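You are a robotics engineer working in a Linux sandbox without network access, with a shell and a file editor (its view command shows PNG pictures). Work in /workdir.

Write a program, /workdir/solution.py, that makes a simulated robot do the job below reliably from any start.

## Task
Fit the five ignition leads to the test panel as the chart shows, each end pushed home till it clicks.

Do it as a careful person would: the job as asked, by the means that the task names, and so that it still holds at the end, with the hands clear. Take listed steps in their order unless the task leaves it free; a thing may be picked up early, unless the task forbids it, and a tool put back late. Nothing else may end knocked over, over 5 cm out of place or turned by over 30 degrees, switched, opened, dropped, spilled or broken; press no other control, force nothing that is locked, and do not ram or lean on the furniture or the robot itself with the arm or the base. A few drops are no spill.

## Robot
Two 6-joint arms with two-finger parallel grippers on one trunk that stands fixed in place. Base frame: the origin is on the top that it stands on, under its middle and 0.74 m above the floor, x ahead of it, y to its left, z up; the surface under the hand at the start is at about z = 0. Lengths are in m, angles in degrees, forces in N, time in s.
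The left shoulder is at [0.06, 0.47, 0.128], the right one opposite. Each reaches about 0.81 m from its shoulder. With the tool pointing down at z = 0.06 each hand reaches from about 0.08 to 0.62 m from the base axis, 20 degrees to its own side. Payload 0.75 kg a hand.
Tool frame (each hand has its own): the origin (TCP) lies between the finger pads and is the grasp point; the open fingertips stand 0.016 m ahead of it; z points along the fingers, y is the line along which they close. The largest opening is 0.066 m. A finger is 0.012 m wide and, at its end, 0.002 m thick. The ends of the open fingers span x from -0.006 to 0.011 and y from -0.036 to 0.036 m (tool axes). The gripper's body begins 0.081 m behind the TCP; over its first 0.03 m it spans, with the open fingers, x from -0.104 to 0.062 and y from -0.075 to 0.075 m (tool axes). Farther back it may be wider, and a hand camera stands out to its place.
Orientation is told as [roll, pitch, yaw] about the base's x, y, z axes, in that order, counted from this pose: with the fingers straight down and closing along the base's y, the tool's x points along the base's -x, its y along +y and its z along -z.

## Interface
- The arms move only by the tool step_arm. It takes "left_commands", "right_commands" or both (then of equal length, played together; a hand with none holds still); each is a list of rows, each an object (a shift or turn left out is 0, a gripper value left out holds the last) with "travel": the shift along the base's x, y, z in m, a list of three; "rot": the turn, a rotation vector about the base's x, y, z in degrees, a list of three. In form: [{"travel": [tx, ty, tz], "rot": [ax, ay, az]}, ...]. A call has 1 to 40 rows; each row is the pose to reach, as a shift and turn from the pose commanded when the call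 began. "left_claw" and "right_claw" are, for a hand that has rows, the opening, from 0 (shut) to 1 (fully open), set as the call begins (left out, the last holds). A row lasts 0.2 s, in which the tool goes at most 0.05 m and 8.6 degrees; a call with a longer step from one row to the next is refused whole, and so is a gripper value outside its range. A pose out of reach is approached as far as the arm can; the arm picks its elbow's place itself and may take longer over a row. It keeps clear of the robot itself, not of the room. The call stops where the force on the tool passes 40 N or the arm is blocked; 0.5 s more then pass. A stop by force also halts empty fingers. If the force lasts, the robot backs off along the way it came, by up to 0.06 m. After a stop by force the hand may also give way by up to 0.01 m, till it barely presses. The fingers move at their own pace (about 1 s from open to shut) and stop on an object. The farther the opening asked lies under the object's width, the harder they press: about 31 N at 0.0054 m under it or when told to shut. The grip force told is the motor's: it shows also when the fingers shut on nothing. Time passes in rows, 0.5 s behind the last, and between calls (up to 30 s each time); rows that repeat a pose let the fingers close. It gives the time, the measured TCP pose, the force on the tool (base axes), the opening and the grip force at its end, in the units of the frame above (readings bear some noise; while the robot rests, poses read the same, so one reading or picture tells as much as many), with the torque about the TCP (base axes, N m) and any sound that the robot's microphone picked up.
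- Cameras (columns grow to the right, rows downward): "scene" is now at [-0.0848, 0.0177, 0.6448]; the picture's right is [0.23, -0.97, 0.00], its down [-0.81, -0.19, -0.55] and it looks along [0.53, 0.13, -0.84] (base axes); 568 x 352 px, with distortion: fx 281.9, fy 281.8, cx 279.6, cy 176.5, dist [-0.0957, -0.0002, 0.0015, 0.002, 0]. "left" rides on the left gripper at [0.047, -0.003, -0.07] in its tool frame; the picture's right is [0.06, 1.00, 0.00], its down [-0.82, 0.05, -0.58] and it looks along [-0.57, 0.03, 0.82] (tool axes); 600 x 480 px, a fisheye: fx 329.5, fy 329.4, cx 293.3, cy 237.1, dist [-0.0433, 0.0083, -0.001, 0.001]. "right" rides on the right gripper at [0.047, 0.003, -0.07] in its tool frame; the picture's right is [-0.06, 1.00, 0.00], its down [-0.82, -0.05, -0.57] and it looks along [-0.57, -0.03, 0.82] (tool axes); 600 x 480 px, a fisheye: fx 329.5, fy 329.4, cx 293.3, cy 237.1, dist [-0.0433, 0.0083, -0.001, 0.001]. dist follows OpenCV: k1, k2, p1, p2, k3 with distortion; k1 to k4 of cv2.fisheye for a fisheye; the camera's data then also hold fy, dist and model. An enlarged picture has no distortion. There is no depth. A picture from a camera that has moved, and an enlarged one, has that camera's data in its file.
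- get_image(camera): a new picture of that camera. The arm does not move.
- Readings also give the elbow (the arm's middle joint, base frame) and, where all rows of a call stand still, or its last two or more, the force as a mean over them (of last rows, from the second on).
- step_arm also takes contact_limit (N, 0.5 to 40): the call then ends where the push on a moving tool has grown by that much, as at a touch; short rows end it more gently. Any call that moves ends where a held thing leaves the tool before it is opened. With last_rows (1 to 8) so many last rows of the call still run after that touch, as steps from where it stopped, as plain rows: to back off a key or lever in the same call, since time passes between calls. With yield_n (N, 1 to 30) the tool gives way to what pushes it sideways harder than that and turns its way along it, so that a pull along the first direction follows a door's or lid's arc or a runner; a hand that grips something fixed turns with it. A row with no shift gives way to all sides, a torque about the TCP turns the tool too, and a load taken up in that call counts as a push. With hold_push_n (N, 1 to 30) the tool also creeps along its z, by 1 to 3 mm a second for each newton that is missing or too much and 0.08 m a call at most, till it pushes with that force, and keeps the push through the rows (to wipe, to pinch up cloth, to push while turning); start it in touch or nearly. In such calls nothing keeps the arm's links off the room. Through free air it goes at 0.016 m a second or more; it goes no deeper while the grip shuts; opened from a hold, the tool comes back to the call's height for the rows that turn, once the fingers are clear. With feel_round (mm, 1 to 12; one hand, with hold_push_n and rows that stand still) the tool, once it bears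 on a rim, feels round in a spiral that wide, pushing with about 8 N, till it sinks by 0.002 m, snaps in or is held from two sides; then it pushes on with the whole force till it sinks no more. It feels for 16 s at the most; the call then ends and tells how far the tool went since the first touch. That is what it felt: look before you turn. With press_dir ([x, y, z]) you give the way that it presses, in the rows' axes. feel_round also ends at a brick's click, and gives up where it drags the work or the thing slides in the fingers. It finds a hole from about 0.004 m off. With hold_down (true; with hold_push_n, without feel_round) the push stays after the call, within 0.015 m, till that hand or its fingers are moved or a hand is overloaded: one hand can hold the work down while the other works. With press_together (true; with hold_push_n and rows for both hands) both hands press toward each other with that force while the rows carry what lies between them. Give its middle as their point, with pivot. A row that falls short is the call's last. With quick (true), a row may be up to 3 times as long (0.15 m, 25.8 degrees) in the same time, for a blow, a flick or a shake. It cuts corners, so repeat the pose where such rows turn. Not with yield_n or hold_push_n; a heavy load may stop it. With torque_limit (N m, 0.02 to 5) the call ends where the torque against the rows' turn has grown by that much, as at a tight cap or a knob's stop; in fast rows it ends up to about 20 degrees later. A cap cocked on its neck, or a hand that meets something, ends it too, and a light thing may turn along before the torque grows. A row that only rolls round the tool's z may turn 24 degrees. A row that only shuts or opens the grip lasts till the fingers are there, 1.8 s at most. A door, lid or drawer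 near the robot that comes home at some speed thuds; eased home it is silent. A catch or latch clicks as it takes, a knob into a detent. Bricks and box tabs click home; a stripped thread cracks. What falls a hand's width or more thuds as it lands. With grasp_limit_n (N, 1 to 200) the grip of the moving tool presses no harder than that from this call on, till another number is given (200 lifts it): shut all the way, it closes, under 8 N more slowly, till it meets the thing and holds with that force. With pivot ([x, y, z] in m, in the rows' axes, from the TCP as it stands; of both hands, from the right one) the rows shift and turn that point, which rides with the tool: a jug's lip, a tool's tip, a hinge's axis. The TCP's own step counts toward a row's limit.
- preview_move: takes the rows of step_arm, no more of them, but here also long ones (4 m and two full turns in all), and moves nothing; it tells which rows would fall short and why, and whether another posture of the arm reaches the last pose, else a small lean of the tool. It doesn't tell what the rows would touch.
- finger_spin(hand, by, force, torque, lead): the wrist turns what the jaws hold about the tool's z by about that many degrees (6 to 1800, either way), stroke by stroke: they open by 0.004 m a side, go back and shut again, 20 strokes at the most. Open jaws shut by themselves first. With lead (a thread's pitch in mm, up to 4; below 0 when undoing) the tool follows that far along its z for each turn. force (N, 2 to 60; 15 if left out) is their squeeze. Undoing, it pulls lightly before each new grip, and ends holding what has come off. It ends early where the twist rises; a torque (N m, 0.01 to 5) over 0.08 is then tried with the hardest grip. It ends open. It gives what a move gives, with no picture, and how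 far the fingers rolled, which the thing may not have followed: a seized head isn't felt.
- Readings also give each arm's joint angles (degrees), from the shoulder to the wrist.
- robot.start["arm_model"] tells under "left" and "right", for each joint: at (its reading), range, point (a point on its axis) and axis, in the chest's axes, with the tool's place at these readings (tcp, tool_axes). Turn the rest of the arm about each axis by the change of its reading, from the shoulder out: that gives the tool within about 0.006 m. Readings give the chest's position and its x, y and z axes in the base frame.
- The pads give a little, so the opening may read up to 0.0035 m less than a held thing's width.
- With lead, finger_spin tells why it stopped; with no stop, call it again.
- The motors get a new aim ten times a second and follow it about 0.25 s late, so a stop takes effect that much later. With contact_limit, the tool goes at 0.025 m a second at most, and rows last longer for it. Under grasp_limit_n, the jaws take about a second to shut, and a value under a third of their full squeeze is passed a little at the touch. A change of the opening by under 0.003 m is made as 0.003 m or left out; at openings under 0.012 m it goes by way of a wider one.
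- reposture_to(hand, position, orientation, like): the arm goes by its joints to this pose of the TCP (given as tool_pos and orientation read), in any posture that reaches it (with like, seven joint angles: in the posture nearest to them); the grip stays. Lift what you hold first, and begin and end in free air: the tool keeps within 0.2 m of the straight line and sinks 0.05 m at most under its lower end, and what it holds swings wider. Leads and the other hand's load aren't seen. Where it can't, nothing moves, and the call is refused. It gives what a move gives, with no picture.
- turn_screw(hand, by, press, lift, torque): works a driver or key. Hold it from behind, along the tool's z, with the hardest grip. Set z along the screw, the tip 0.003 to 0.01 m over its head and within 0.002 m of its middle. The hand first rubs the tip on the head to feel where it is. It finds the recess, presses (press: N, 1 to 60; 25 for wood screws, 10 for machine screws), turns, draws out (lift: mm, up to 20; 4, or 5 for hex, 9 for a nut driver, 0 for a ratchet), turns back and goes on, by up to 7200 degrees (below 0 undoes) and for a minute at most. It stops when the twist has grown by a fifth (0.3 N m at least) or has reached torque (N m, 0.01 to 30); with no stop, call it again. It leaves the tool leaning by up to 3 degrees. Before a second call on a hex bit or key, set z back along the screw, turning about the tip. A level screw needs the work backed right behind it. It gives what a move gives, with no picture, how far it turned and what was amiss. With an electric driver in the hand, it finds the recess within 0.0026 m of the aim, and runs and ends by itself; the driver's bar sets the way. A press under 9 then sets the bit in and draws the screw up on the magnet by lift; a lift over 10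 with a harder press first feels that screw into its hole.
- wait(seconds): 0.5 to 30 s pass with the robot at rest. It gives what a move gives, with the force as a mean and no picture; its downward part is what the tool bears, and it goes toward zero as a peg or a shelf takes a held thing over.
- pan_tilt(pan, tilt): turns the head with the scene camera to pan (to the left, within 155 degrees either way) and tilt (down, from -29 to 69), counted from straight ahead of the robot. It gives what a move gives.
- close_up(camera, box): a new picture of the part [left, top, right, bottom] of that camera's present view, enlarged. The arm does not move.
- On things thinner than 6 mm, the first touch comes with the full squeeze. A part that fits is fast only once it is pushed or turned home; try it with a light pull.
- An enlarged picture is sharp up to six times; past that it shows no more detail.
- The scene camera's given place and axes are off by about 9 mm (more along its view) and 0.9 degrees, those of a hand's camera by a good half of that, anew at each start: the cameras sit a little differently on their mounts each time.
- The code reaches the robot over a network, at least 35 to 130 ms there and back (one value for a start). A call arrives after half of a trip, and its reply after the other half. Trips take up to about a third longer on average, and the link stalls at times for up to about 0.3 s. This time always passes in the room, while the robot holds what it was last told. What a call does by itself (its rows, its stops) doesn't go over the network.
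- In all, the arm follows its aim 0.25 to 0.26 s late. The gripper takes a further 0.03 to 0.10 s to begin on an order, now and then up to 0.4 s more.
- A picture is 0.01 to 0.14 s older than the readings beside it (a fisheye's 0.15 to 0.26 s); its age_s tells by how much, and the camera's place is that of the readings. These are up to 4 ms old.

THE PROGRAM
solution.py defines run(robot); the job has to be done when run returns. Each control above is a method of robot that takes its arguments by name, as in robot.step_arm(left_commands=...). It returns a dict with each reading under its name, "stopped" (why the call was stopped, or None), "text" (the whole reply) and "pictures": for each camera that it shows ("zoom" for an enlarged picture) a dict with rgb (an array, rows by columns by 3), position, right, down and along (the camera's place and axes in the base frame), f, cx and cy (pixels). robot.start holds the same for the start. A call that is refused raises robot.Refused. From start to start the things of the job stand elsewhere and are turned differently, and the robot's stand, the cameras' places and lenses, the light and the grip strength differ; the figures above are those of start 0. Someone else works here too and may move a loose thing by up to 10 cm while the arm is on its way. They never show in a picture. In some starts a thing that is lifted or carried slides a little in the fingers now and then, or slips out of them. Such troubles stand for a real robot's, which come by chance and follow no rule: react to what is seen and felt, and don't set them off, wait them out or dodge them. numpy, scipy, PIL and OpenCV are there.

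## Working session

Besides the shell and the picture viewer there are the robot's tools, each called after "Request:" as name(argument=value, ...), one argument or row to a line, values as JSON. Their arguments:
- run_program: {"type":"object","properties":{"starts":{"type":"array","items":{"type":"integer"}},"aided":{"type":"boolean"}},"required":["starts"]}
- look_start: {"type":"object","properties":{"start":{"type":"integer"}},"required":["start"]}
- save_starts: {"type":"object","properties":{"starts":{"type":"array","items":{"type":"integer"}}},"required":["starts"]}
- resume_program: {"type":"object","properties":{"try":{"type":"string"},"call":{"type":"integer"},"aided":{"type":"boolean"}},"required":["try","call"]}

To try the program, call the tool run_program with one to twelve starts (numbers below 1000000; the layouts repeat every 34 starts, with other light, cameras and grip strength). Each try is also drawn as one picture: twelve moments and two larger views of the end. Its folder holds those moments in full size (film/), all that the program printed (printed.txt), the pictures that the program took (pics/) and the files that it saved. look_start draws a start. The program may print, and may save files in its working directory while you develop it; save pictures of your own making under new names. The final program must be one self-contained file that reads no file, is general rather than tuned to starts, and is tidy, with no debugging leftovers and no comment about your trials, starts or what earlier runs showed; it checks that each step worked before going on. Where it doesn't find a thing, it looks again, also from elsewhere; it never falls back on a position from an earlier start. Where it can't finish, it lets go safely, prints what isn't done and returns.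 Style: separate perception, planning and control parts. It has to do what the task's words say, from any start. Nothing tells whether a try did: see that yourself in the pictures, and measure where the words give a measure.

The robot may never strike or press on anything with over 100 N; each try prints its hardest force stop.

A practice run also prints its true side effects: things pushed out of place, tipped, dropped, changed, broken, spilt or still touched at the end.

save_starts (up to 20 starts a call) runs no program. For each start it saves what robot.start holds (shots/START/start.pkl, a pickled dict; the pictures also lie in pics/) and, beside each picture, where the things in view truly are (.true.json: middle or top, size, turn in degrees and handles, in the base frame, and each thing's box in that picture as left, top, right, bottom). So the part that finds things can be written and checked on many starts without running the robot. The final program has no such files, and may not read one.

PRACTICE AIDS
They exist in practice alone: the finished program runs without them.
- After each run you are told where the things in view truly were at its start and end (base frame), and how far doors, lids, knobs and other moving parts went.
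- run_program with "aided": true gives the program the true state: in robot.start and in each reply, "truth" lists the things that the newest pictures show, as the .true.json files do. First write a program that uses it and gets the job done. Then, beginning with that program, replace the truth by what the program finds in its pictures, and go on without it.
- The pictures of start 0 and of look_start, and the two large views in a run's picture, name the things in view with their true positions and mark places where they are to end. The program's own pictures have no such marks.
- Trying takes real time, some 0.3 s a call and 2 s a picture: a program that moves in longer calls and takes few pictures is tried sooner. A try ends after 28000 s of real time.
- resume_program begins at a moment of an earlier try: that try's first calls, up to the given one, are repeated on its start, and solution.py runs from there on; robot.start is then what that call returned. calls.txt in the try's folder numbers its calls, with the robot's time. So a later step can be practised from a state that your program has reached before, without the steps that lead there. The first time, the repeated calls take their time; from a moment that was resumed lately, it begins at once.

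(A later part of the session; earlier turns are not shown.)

Request:
run_program(
  starts=[680,681,683,684,686,687,688,689,690,691,693,694],
)

```text
start 680: the program ran to its end; ended at 635 s after 334 calls; force stops 0; side effects: none; picture: runs/047_start680/film.png
truly, at the start (base frame, m): orange plug lead middle [0.218, 0.046, 0.003]; orange tower plug middle [0.3, 0.136, 0.008], turned -52.0 degrees; spark plug boot middle [0.326, 0.103, 0.009], turned -52.0 degrees; orange plug lead middle [0.237, 0.258, 0.003]; orange tower plug middle [0.358, 0.281, 0.008], turned -89.0 degrees; spark plug boot middle [0.359, 0.239, 0.009], turned -89.0 degrees; orange plug lead middle [0.298, 0.442, 0.003]; orange tower plug middle [0.417, 0.413, 0.008], turned -113.0 degrees; spark plug boot middle [0.401, 0.375, 0.009], turned -113.0 degrees; orange plug lead middle [0.413, -0.412, 0.003]; orange tower plug middle [0.535, -0.426, 0.008], turned -106.0 degrees; spark plug boot middle [0.524, -0.466, 0.009], turned -106.0 degrees; grey coil lead middle [0.226, -0.186, 0.003]; grey tower plug middle [0.346, -0.175, 0.008], turned -95.0 degrees; grey tower plug middle [0.343, -0.217, 0.008], turned -95.0 degrees
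truly, at the end (base frame, m): orange plug lead middle [0.324, -0.035, 0.039]; orange tower plug middle [0.424, -0.114, 0.049], turned -91.0 degrees; spark plug boot middle [0.428, 0.043, 0.062], turned -89.0 degrees; orange plug lead middle [0.329, -0.007, 0.058]; orange tower plug middle [0.424, -0.095, 0.089], turned -93.0 degrees; spark plug boot middle [0.427, 0.085, 0.062], turned -89.0 degrees; orange plug lead middle [0.32, -0.066, 0.08]; orange tower plug middle [0.424, -0.135, 0.107], turned -93.0 degrees; spark plug boot middle [0.428, 0.001, 0.062], turned -89.0 degrees; orange plug lead middle [0.317, -0.094, 0.046]; orange tower plug middle [0.424, -0.154, 0.067], turned -90.0 degrees; spark plug boot middle [0.428, -0.041, 0.062], turned -90.0 degrees; grey coil lead middle [0.314, -0.165, 0.055]; grey tower plug middle [0.424, -0.213, 0.07], turned -90.0 degrees; grey tower plug middle [0.424, -0.125, 0.078], turned -90.0 degrees; ball bearing middle [0.245, -0.735, 0.007], turned -90.0 degrees
All five leads are fitted.

start 681: the program ran to its end; ended at 607 s after 328 calls; force stops 0; side effects: none; picture: runs/047_start681/film.png
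truly, at the start (base frame, m): orange plug lead middle [0.289, 0.076, 0.003]; orange tower plug middle [0.402, 0.125, 0.008], turned -76.0 degrees; spark plug boot middle [0.412, 0.084, 0.009], turned -76.0 degrees; orange plug lead middle [0.441, 0.291, 0.003]; orange tower plug middle [0.559, 0.325, 0.008], turned -84.0 degrees; spark plug boot middle [0.564, 0.284, 0.009], turned -84.0 degrees; orange plug lead middle [0.221, 0.339, 0.003]; orange tower plug middle [0.34, 0.369, 0.008], turned -86.0 degrees; spark plug boot middle [0.343, 0.327, 0.009], turned -86.0 degrees; orange plug lead middle [0.411, -0.337, 0.003]; orange tower plug middle [0.518, -0.279, 0.008], turned -71.0 degrees; spark plug boot middle [0.532, -0.318, 0.009], turned -71.0 degrees; grey coil lead middle [0.215, -0.241, 0.003]; grey tower plug middle [0.332, -0.273, 0.008], turned -115.0 degrees; grey tower plug middle [0.315, -0.311, 0.008], turned -115.0 degrees
truly, at the end (base frame, m): orange plug lead middle [0.322, -0.035, 0.045]; orange tower plug middle [0.424, -0.114, 0.049], turned -92.0 degrees; spark plug boot middle [0.428, 0.043, 0.062], turned -89.0 degrees; orange plug lead middle [0.329, -0.007, 0.059]; orange tower plug middle [0.424, -0.095, 0.089], turned -93.0 degrees; spark plug boot middle [0.428, 0.085, 0.062], turned -89.0 degrees; orange plug lead middle [0.32, -0.067, 0.08]; orange tower plug middle [0.424, -0.135, 0.107], turned -93.0 degrees; spark plug boot middle [0.428, 0.001, 0.062], turned -89.0 degrees; orange plug lead middle [0.316, -0.096, 0.05]; orange tower plug middle [0.424, -0.154, 0.067], turned -91.0 degrees; spark plug boot middle [0.428, -0.041, 0.062], turned -90.0 degrees; grey coil lead middle [0.313, -0.165, 0.056]; grey tower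 plug middle [0.424, -0.213, 0.07], turned -90.0 degrees; grey tower plug middle [0.424, -0.125, 0.078], turned -90.0 degrees; ball bearing middle [0.245, -0.735, 0.007], turned -90.0 degrees
All five leads are fitted.

start 683: the program ran to its end; ended at 603 s after 330 calls; force stops 0; side effects: none; picture: runs/047_start683/film.png
truly, at the start (base frame, m): orange plug lead middle [0.191, 0.006, 0.003]; orange tower plug middle [0.285, 0.085, 0.008], turned -60.0 degrees; spark plug boot middle [0.306, 0.049, 0.009], turned -60.0 degrees; orange plug lead middle [0.235, 0.231, 0.003]; orange tower plug middle [0.357, 0.242, 0.008], turned -95.0 degrees; spark plug boot middle [0.354, 0.2, 0.009], turned -95.0 degrees; orange plug lead middle [0.32, 0.335, 0.003]; orange tower plug middle [0.431, 0.387, 0.008], turned -75.0 degrees; spark plug boot middle [0.442, 0.346, 0.009], turned -75.0 degrees; orange plug lead middle [0.284, -0.43, 0.003]; orange tower plug middle [0.396, -0.378, 0.008], turned -75.0 degrees; spark plug boot middle [0.407, -0.419, 0.009], turned -75.0 degrees; grey coil lead middle [0.153, -0.187, 0.003]; grey tower plug middle [0.274, -0.185, 0.008], turned -99.0 degrees; grey tower plug middle [0.268, -0.227, 0.008], turned -99.0 degrees
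truly, at the end (base frame, m): orange plug lead middle [0.223, -0.035, 0.042]; orange tower plug middle [0.324, -0.114, 0.049], turned -91.0 degrees; spark plug boot middle [0.328, 0.043, 0.062], turned -89.0 degrees; orange plug lead middle [0.229, -0.008, 0.058]; orange tower plug middle [0.324, -0.096, 0.089], turned -91.0 degrees; spark plug boot middle [0.328, 0.085, 0.062], turned -89.0 degrees; orange plug lead middle [0.22, -0.067, 0.078]; orange tower plug middle [0.324, -0.135, 0.107], turned -92.0 degrees; spark plug boot middle [0.328, 0.001, 0.062], turned -90.0 degrees; orange plug lead middle [0.217, -0.094, 0.047]; orange tower plug middle [0.324, -0.154, 0.067], turned -91.0 degrees; spark plug boot middle [0.328, -0.041, 0.062], turned -90.0 degrees; grey coil lead middle [0.214, -0.165, 0.055]; grey tower plug middle [0.324, -0.213, 0.07], turned -91.0 degrees; grey tower plug middle [0.324, -0.125, 0.078], turned -89.0 degrees; short shaft middle [0.27, -0.767, 0.046], turned -90.0 degrees
All five leads are fitted.

start 684: the program ran to its end; ended at 620 s after 336 calls; force stops 0; side effects: none; picture: runs/047_start684/film.png
truly, at the start (base frame, m): orange plug lead middle [0.175, 0.183, 0.004]; orange tower plug middle [0.279, 0.245, 0.013], turned -70.0 degrees; spark plug boot middle [0.296, 0.211, 0.009], turned -68.0 degrees; orange plug lead middle [0.288, 0.27, 0.003]; orange tower plug middle [0.41, 0.281, 0.008], turned -94.0 degrees; spark plug boot middle [0.407, 0.241, 0.009], turned -95.0 degrees; orange plug lead middle [0.283, 0.463, 0.003]; orange tower plug middle [0.405, 0.452, 0.008], turned -105.0 degrees; spark plug boot middle [0.395, 0.412, 0.009], turned -105.0 degrees; orange plug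 lead middle [0.226, -0.292, 0.003]; orange tower plug middle [0.336, -0.347, 0.008], turned -127.0 degrees; spark plug boot middle [0.311, -0.381, 0.009], turned -127.0 degrees; grey coil lead middle [0.141, -0.18, 0.003]; grey tower plug middle [0.262, -0.189, 0.008], turned -104.0 degrees; grey tower plug middle [0.251, -0.229, 0.008], turned -104.0 degrees
truly, at the end (base frame, m): orange plug lead middle [0.274, 0.016, 0.037]; orange tower plug middle [0.374, -0.064, 0.049], turned -92.0 degrees; spark plug boot middle [0.378, 0.093, 0.062], turned -89.0 degrees; orange plug lead middle [0.279, 0.042, 0.056]; orange tower plug middle [0.374, -0.046, 0.088], turned -91.0 degrees; spark plug boot middle [0.378, 0.135, 0.062], turned -89.0 degrees; orange plug lead middle [0.27, -0.02, 0.076]; orange tower plug middle [0.374, -0.086, 0.107], turned -92.0 degrees; spark plug boot middle [0.377, 0.051, 0.062], turned -89.0 degrees; orange plug lead middle [0.266, -0.045, 0.047]; orange tower plug middle [0.374, -0.104, 0.067], turned -90.0 degrees; spark plug boot middle [0.378, 0.009, 0.062], turned -89.0 degrees; grey coil lead middle [0.263, -0.115, 0.055]; grey tower plug middle [0.374, -0.163, 0.07], turned -90.0 degrees; grey tower plug middle [0.374, -0.075, 0.078], turned -89.0 degrees; short shaft middle [0.32, -0.717, 0.046], turned -90.0 degrees
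All five leads are fitted.

start 686: the program ran to its end; ended at 684 s after 365 calls; force stops 0; side effects: none; picture: runs/047_start686/film.png
truly, at the start (base frame, m): orange plug lead middle [0.226, 0.232, 0.003]; orange tower plug middle [0.333, 0.292, 0.008], turned -70.0 degrees; spark plug boot middle [0.347, 0.252, 0.009], turned -70.0 degrees; orange plug lead middle [0.398, 0.29, 0.003]; orange tower plug middle [0.49, 0.291, 0.008], turned -65.0 degrees; spark plug boot middle [0.508, 0.253, 0.009], turned -65.0 degrees; orange plug lead middle [0.422, 0.38, 0.003]; orange tower plug middle [0.544, 0.378, 0.008], turned -101.0 degrees; spark plug boot middle [0.537, 0.336, 0.009], turned -101.0 degrees; orange plug lead middle [0.376, -0.415, 0.003]; orange tower plug middle [0.457, -0.322, 0.008], turned -51.0 degrees; spark plug boot middle [0.484, -0.355, 0.009], turned -51.0 degrees; grey coil lead middle [0.414, -0.249, 0.003]; grey tower plug middle [0.526, -0.201, 0.008], turned -77.0 degrees; grey tower plug middle [0.535, -0.242, 0.008], turned -77.0 degrees; short shaft middle [0.37, -0.667, 0.046], turned -90.0 degrees
truly, at the end (base frame, m): orange plug lead middle [0.324, 0.067, 0.037]; orange tower plug middle [0.424, -0.014, 0.049], turned -91.0 degrees; spark plug boot middle [0.428, 0.143, 0.062], turned -90.0 degrees; orange plug lead middle [0.336, 0.088, 0.058]; orange tower plug middle [0.424, 0.004, 0.088], turned -91.0 degrees; spark plug boot middle [0.428, 0.185, 0.062], turned -89.0 degrees; orange plug lead middle [0.32, 0.032, 0.077]; orange tower plug middle [0.424, -0.036, 0.107], turned -91.0 degrees; spark plug boot middle [0.428, 0.101, 0.062], turned -90.0 degrees; orange plug lead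 middle [0.317, 0.007, 0.046]; orange tower plug middle [0.424, -0.054, 0.067], turned -91.0 degrees; spark plug boot middle [0.428, 0.059, 0.062], turned -90.0 degrees; grey coil lead middle [0.313, -0.067, 0.058]; grey tower plug middle [0.424, -0.113, 0.07], turned -91.0 degrees; grey tower plug middle [0.424, -0.025, 0.078], turned -90.0 degrees; ball bearing middle [0.245, -0.635, 0.007], turned -90.0 degrees
All five leads are fitted.

start 687: the program ran to its end; ended at 842 s after 451 calls; force stops 0; side effects: none; picture: runs/047_start687/film.png
truly, at the start (base frame, m): orange plug lead middle [0.175, 0.144, 0.003]; orange tower plug middle [0.298, 0.14, 0.008], turned -102.0 degrees; spark plug boot middle [0.289, 0.099, 0.009], turned -102.0 degrees; orange plug lead middle [0.364, 0.289, 0.01]; orange tower plug middle [0.481, 0.267, 0.008], turned -108.0 degrees; spark plug boot middle [0.468, 0.227, 0.009], turned -108.0 degrees; orange plug lead middle [0.245, 0.231, 0.003]; orange tower plug middle [0.366, 0.252, 0.008], turned -90.0 degrees; spark plug boot middle [0.366, 0.21, 0.009], turned -90.0 degrees; orange plug lead middle [0.271, -0.49, 0.003]; orange tower plug middle [0.363, -0.409, 0.008], turned -58.0 degrees; spark plug boot middle [0.385, -0.445, 0.009], turned -58.0 degrees; grey coil lead middle [0.343, -0.337, 0.003]; grey tower plug middle [0.454, -0.288, 0.008], turned -76.0 degrees; grey tower plug middle [0.464, -0.329, 0.008], turned -76.0 degrees
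truly, at the end (base frame, m): orange plug lead middle [0.223, -0.035, 0.044]; orange tower plug middle [0.324, -0.114, 0.049], turned -91.0 degrees; spark plug boot middle [0.328, 0.043, 0.062], turned -89.0 degrees; orange plug lead middle [0.226, -0.065, 0.084]; orange tower plug middle [0.324, -0.135, 0.107], turned -92.0 degrees; spark plug boot middle [0.328, 0.001, 0.062], turned -90.0 degrees; orange plug lead middle [0.228, -0.007, 0.061]; orange tower plug middle [0.324, -0.096, 0.088], turned -92.0 degrees; spark plug boot middle [0.328, 0.085, 0.062], turned -89.0 degrees; orange plug lead middle [0.217, -0.094, 0.046]; orange tower plug middle [0.324, -0.154, 0.067], turned -91.0 degrees; spark plug boot middle [0.328, -0.041, 0.062], turned -90.0 degrees; grey coil lead middle [0.214, -0.163, 0.053]; grey tower plug middle [0.324, -0.213, 0.07], turned -90.0 degrees; grey tower plug middle [0.324, -0.125, 0.078], turned -89.0 degrees; short shaft middle [0.27, -0.767, 0.046], turned -90.0 degrees
Setback at socket white: the plug is not seen between the fingers
All five leads are fitted.

start 688: the program ran to its end; ended at 589 s after 321 calls; force stops 0; side effects: none; picture: runs/047_start688/film.png
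truly, at the start (base frame, m): orange plug lead middle [0.143, 0.124, 0.003]; orange tower plug middle [0.253, 0.177, 0.008], turned -74.0 degrees; spark plug boot middle [0.265, 0.137, 0.009], turned -74.0 degrees; orange plug lead middle [0.268, 0.29, 0.003]; orange tower plug middle [0.384, 0.33, 0.008], turned -81.0 degrees; spark plug boot middle [0.391, 0.289, 0.009], turned -81.0 degrees; orange plug lead middle [0.333, 0.393, 0.003]; orange tower plug middle [0.448, 0.438, 0.008], turned -78.0 degrees; spark plug boot middle [0.456, 0.397, 0.009], turned -78.0 degrees; orange plug lead middle [0.382, -0.371, 0.003]; orange tower plug middle [0.479, -0.296, 0.008], turned -62.0 degrees; spark plug boot middle [0.499, -0.333, 0.009], turned -62.0 degrees; grey coil lead middle [0.186, -0.176, 0.003]; grey tower plug middle [0.304, -0.147, 0.008], turned -86.0 degrees; grey tower plug middle [0.307, -0.189, 0.008], turned -86.0 degrees
truly, at the end (base frame, m): orange plug lead middle [0.273, 0.016, 0.04]; orange tower plug middle [0.374, -0.064, 0.049], turned -91.0 degrees; spark plug boot middle [0.378, 0.093, 0.062], turned -89.0 degrees; orange plug lead middle [0.279, 0.043, 0.056]; orange tower plug middle [0.374, -0.045, 0.088], turned -92.0 degrees; spark plug boot middle [0.378, 0.135, 0.062], turned -89.0 degrees; orange plug lead middle [0.27, -0.018, 0.077]; orange tower plug middle [0.374, -0.086, 0.107], turned -91.0 degrees; spark plug boot middle [0.378, 0.051, 0.062], turned -89.0 degrees; orange plug lead middle [0.267, -0.045, 0.047]; orange tower plug middle [0.374, -0.104, 0.067], turned -91.0 degrees; spark plug boot middle [0.378, 0.009, 0.062], turned -89.0 degrees; grey coil lead middle [0.263, -0.115, 0.055]; grey tower plug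 middle [0.374, -0.163, 0.07], turned -90.0 degrees; grey tower plug middle [0.374, -0.075, 0.078], turned -89.0 degrees; short shaft middle [0.32, -0.717, 0.046], turned -90.0 degrees
All five leads are fitted.

start 689: the program ran to its end; ended at 686 s after 378 calls; force stops 0; side effects: none; picture: runs/047_start689/film.png
truly, at the start (base frame, m): orange plug lead middle [0.125, 0.073, 0.003]; orange tower plug middle [0.247, 0.07, 0.008], turned -101.0 degrees; spark plug boot middle [0.239, 0.029, 0.009], turned -101.0 degrees; orange plug lead middle [0.249, 0.21, 0.003]; orange tower plug middle [0.372, 0.2, 0.008], turned -104.0 degrees; spark plug boot middle [0.361, 0.159, 0.009], turned -104.0 degrees; orange plug lead middle [0.333, 0.344, 0.003]; orange tower plug middle [0.447, 0.299, 0.008], turned -121.0 degrees; spark plug boot middle [0.426, 0.263, 0.009], turned -121.0 degrees; orange plug lead middle [0.293, -0.413, 0.003]; orange tower plug middle [0.412, -0.387, 0.008], turned -87.0 degrees; spark plug boot middle [0.414, -0.429, 0.009], turned -87.0 degrees; grey coil lead middle [0.123, -0.226, 0.003]; grey tower plug middle [0.243, -0.212, 0.008], turned -93.0 degrees; grey tower plug middle [0.241, -0.254, 0.008], turned -93.0 degrees
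truly, at the end (base frame, m): orange plug lead middle [0.223, -0.034, 0.043]; orange tower plug middle [0.324, -0.114, 0.049], turned -92.0 degrees; spark plug boot middle [0.328, 0.043, 0.062], turned -89.0 degrees; orange plug lead middle [0.229, -0.007, 0.058]; orange tower plug middle [0.324, -0.095, 0.088], turned -92.0 degrees; spark plug boot middle [0.328, 0.085, 0.062], turned -89.0 degrees; orange plug lead middle [0.22, -0.065, 0.079]; orange tower plug middle [0.324, -0.135, 0.107], turned -93.0 degrees; spark plug boot middle [0.328, 0.001, 0.062], turned -90.0 degrees; orange plug lead middle [0.217, -0.094, 0.047]; orange tower plug middle [0.324, -0.154, 0.067], turned -90.0 degrees; spark plug boot middle [0.328, -0.041, 0.062], turned -90.0 degrees; grey coil lead middle [0.214, -0.165, 0.055]; grey tower plug middle [0.324, -0.213, 0.07], turned -90.0 degrees; grey tower plug middle [0.324, -0.125, 0.078], turned -89.0 degrees; short shaft middle [0.27, -0.767, 0.046], turned -90.0 degrees
All five leads are fitted.

start 690: the program ran to its end; ended at 655 s after 355 calls; force stops 0; side effects: none; picture: runs/047_start690/film.png
truly, at the start (base frame, m): orange plug lead middle [0.254, 0.138, 0.003]; orange tower plug middle [0.377, 0.144, 0.008], turned -97.0 degrees; spark plug boot middle [0.372, 0.102, 0.009], turned -97.0 degrees; orange plug lead middle [0.424, 0.308, 0.003]; orange tower plug middle [0.548, 0.308, 0.008], turned -107.0 degrees; spark plug boot middle [0.536, 0.268, 0.009], turned -107.0 degrees; orange plug lead middle [0.347, 0.425, 0.003]; orange tower plug middle [0.46, 0.375, 0.008], turned -124.0 degrees; spark plug boot middle [0.436, 0.34, 0.009], turned -124.0 degrees; orange plug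 lead middle [0.449, -0.262, 0.012]; orange tower plug middle [0.538, -0.345, 0.007], turned -142.0 degrees; spark plug boot middle [0.55, -0.308, 0.009], turned -124.0 degrees; grey coil lead middle [0.28, -0.197, 0.003]; grey tower plug middle [0.394, -0.237, 0.008], turned -118.0 degrees; grey tower plug middle [0.373, -0.275, 0.008], turned -120.0 degrees
truly, at the end (base frame, m): orange plug lead middle [0.323, -0.034, 0.044]; orange tower plug middle [0.424, -0.114, 0.049], turned -92.0 degrees; spark plug boot middle [0.428, 0.043, 0.062], turned -89.0 degrees; orange plug lead middle [0.329, -0.008, 0.059]; orange tower plug middle [0.424, -0.095, 0.089], turned -93.0 degrees; spark plug boot middle [0.428, 0.085, 0.062], turned -89.0 degrees; orange plug lead middle [0.32, -0.066, 0.081]; orange tower plug middle [0.424, -0.135, 0.107], turned -92.0 degrees; spark plug boot middle [0.428, 0.001, 0.062], turned -89.0 degrees; orange plug lead middle [0.321, -0.106, 0.053]; orange tower plug middle [0.423, -0.154, 0.067], turned -92.0 degrees; spark plug boot middle [0.427, -0.041, 0.062], turned -90.0 degrees; grey coil lead middle [0.312, -0.165, 0.059]; grey tower plug middle [0.423, -0.213, 0.07], turned -90.0 degrees; grey tower plug middle [0.424, -0.125, 0.078], turned -89.0 degrees; ball bearing middle [0.245, -0.735, 0.007], turned -90.0 degrees
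All five leads are fitted.

start 691: the program ran to its end; ended at 578 s after 315 calls; force stops 0; side effects: none; picture: runs/047_start691/film.png
truly, at the start (base frame, m): orange plug lead middle [0.154, 0.139, 0.003]; orange tower plug middle [0.242, 0.225, 0.008], turned -55.0 degrees; spark plug boot middle [0.266, 0.19, 0.009], turned -55.0 degrees; orange plug lead middle [0.192, 0.322, 0.003]; orange tower plug middle [0.315, 0.327, 0.008], turned -97.0 degrees; spark plug boot middle [0.31, 0.286, 0.009], turned -97.0 degrees; orange plug lead middle [0.384, 0.359, 0.003]; orange tower plug middle [0.5, 0.389, 0.008], turned -79.0 degrees; spark plug boot middle [0.508, 0.348, 0.009], turned -79.0 degrees; orange plug lead middle [0.416, -0.315, 0.003]; orange tower plug middle [0.535, -0.342, 0.008], turned -113.0 degrees; spark plug boot middle [0.519, -0.381, 0.009], turned -113.0 degrees; grey coil lead middle [0.154, -0.308, 0.003]; grey tower plug middle [0.258, -0.246, 0.008], turned -69.0 degrees; grey tower plug middle [0.273, -0.286, 0.008], turned -70.0 degrees
truly, at the end (base frame, m): orange plug lead middle [0.274, 0.016, 0.037]; orange tower plug middle [0.374, -0.064, 0.049], turned -91.0 degrees; spark plug boot middle [0.378, 0.093, 0.062], turned -89.0 degrees; orange plug lead middle [0.279, 0.043, 0.056]; orange tower plug middle [0.374, -0.045, 0.088], turned -92.0 degrees; spark plug boot middle [0.378, 0.135, 0.062], turned -89.0 degrees; orange plug lead middle [0.27, -0.02, 0.078]; orange tower plug middle [0.374, -0.086, 0.107], turned -90.0 degrees; spark plug boot middle [0.378, 0.051, 0.062], turned -89.0 degrees; orange plug lead middle [0.267, -0.044, 0.046]; orange tower plug middle [0.374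, -0.104, 0.067], turned -90.0 degrees; spark plug boot middle [0.378, 0.009, 0.062], turned -90.0 degrees; grey coil lead middle [0.264, -0.115, 0.055]; grey tower plug middle [0.374, -0.163, 0.07], turned -91.0 degrees; grey tower plug middle [0.374, -0.075, 0.078], turned -89.0 degrees; short shaft middle [0.32, -0.717, 0.046], turned -90.0 degrees
All five leads are fitted.

start 693: the program ran to its end; ended at 717 s after 386 calls; force stops 0; side effects: none; picture: runs/047_start693/film.png
truly, at the start (base frame, m): orange plug lead middle [0.253, 0.232, 0.003]; orange tower plug middle [0.37, 0.187, 0.008], turned -120.0 degrees; spark plug boot middle [0.342, 0.153, 0.009], turned -118.0 degrees; orange plug lead middle [0.202, 0.26, 0.007]; orange tower plug middle [0.319, 0.304, 0.008], turned -80.0 degrees; spark plug boot middle [0.325, 0.236, 0.009], turned -89.0 degrees; orange plug lead middle [0.316, 0.42, 0.003]; orange tower plug middle [0.425, 0.364, 0.008], turned -127.0 degrees; spark plug boot middle [0.4, 0.33, 0.009], turned -127.0 degrees; orange plug lead middle [0.36, -0.442, 0.003]; orange tower plug middle [0.467, -0.382, 0.008], turned -70.0 degrees; spark plug boot middle [0.481, -0.421, 0.009], turned -70.0 degrees; grey coil lead middle [0.121, -0.133, 0.003]; grey tower plug middle [0.23, -0.184, 0.008], turned -125.0 degrees; grey tower plug middle [0.206, -0.219, 0.008], turned -125.0 degrees
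truly, at the end (base frame, m): orange plug lead middle [0.229, -0.007, 0.058]; orange tower plug middle [0.324, -0.095, 0.088], turned -92.0 degrees; spark plug boot middle [0.328, 0.085, 0.062], turned -89.0 degrees; orange plug lead middle [0.223, -0.034, 0.042]; orange tower plug middle [0.324, -0.114, 0.049], turned -91.0 degrees; spark plug boot middle [0.328, 0.043, 0.062], turned -89.0 degrees; orange plug lead middle [0.22, -0.066, 0.079]; orange tower plug middle [0.324, -0.135, 0.107], turned -93.0 degrees; spark plug boot middle [0.328, 0.001, 0.062], turned -89.0 degrees; orange plug lead middle [0.217, -0.094, 0.047]; orange tower plug middle [0.324, -0.154, 0.067], turned -91.0 degrees; spark plug boot middle [0.328, -0.041, 0.062], turned -90.0 degrees; grey coil lead middle [0.213, -0.165, 0.056]; grey tower plug middle [0.324, -0.213, 0.07], turned -91.0 degrees; grey tower plug middle [0.324, -0.125, 0.078], turned -90.0 degrees; short shaft middle [0.27, -0.767, 0.046], turned -90.0 degrees
All five leads are fitted.

start 694: the program ran to its end; ended at 595 s after 340 calls; force stops 0; side effects: none; picture: runs/047_start694/film.png
truly, at the start (base frame, m): orange plug lead middle [0.189, 0.23, 0.003]; orange tower plug middle [0.312, 0.24, 0.008], turned -95.0 degrees; spark plug boot middle [0.308, 0.198, 0.009], turned -95.0 degrees; orange plug lead middle [0.365, 0.421, 0.008]; orange tower plug middle [0.476, 0.373, 0.008], turned -123.0 degrees; spark plug boot middle [0.454, 0.338, 0.009], turned -123.0 degrees; orange plug lead middle [0.262, 0.434, 0.003]; orange tower plug middle [0.381, 0.465, 0.008], turned -85.0 degrees; spark plug boot middle [0.384, 0.423, 0.009], turned -85.0 degrees; orange plug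 lead middle [0.377, -0.192, 0.003]; orange tower plug middle [0.499, -0.19, 0.008], turned -99.0 degrees; spark plug boot middle [0.493, -0.231, 0.009], turned -99.0 degrees; grey coil lead middle [0.235, -0.031, 0.003]; grey tower plug middle [0.353, -0.055, 0.008], turned -112.0 degrees; grey tower plug middle [0.338, -0.094, 0.008], turned -112.0 degrees; short shaft middle [0.37, -0.617, 0.046], turned -90.0 degrees
truly, at the end (base frame, m): orange plug lead middle [0.323, 0.116, 0.042]; orange tower plug middle [0.424, 0.036, 0.049], turned -91.0 degrees; spark plug boot middle [0.428, 0.193, 0.062], turned -89.0 degrees; orange plug lead middle [0.33, 0.147, 0.055]; orange tower plug middle [0.424, 0.054, 0.088], turned -91.0 degrees; spark plug boot middle [0.428, 0.235, 0.062], turned -89.0 degrees; orange plug lead middle [0.32, 0.083, 0.076]; orange tower plug middle [0.424, 0.015, 0.107], turned -91.0 degrees; spark plug boot middle [0.428, 0.151, 0.062], turned -90.0 degrees; orange plug lead middle [0.316, 0.056, 0.048]; orange tower plug middle [0.424, -0.004, 0.067], turned -91.0 degrees; spark plug boot middle [0.428, 0.109, 0.062], turned -89.0 degrees; grey coil lead middle [0.314, -0.014, 0.055]; grey tower plug middle [0.424, -0.063, 0.07], turned -90.0 degrees; grey tower plug middle [0.424, 0.025, 0.078], turned -90.0 degrees; short shaft middle [0.37, -0.617, 0.046], turned -90.0 degrees
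All five leads are fitted.
```

```bash
cd /workdir && cp solution.py dev/final047.py; grep -n "170, 80, 430, 340" runs/047_start687/calls.txt | cut -c1-110 | awk '{print $1}' | tr '\n' ' '; echo; sed -n '1,3p' runs/047_start687/calls.txt | cut -c1-160; ls runs/047_start687/pics | sed -n '4,8p'; cat dev/mp.py
```

```text
1 4.4 s step_arm
2 8.8 s step_arm
3 10.0 s pan_tilt
000_right.png
000_scene.json
000_scene.png
005_scene.json
005_scene.png
import sys,glob,cv2; sys.path.insert(0,'/workdir/dev')
from lib import montage
# mp.py cols scale run:n,n,... (numbers of the files in pics/)
ims=[];lab=[]
for spec in sys.argv[3:]:
    run,sel=spec.split(':')
    for n in sel.split(','):
        f=glob.glob(f'/workdir/runs/{run}/pics/{int(n):03d}_*.png')[0]
        ims.append(cv2.imread(f)); lab.append(n)
montage(ims,int(sys.argv[1]),'/workdir/view/m1.png',float(sys.argv[2]),lab)
```

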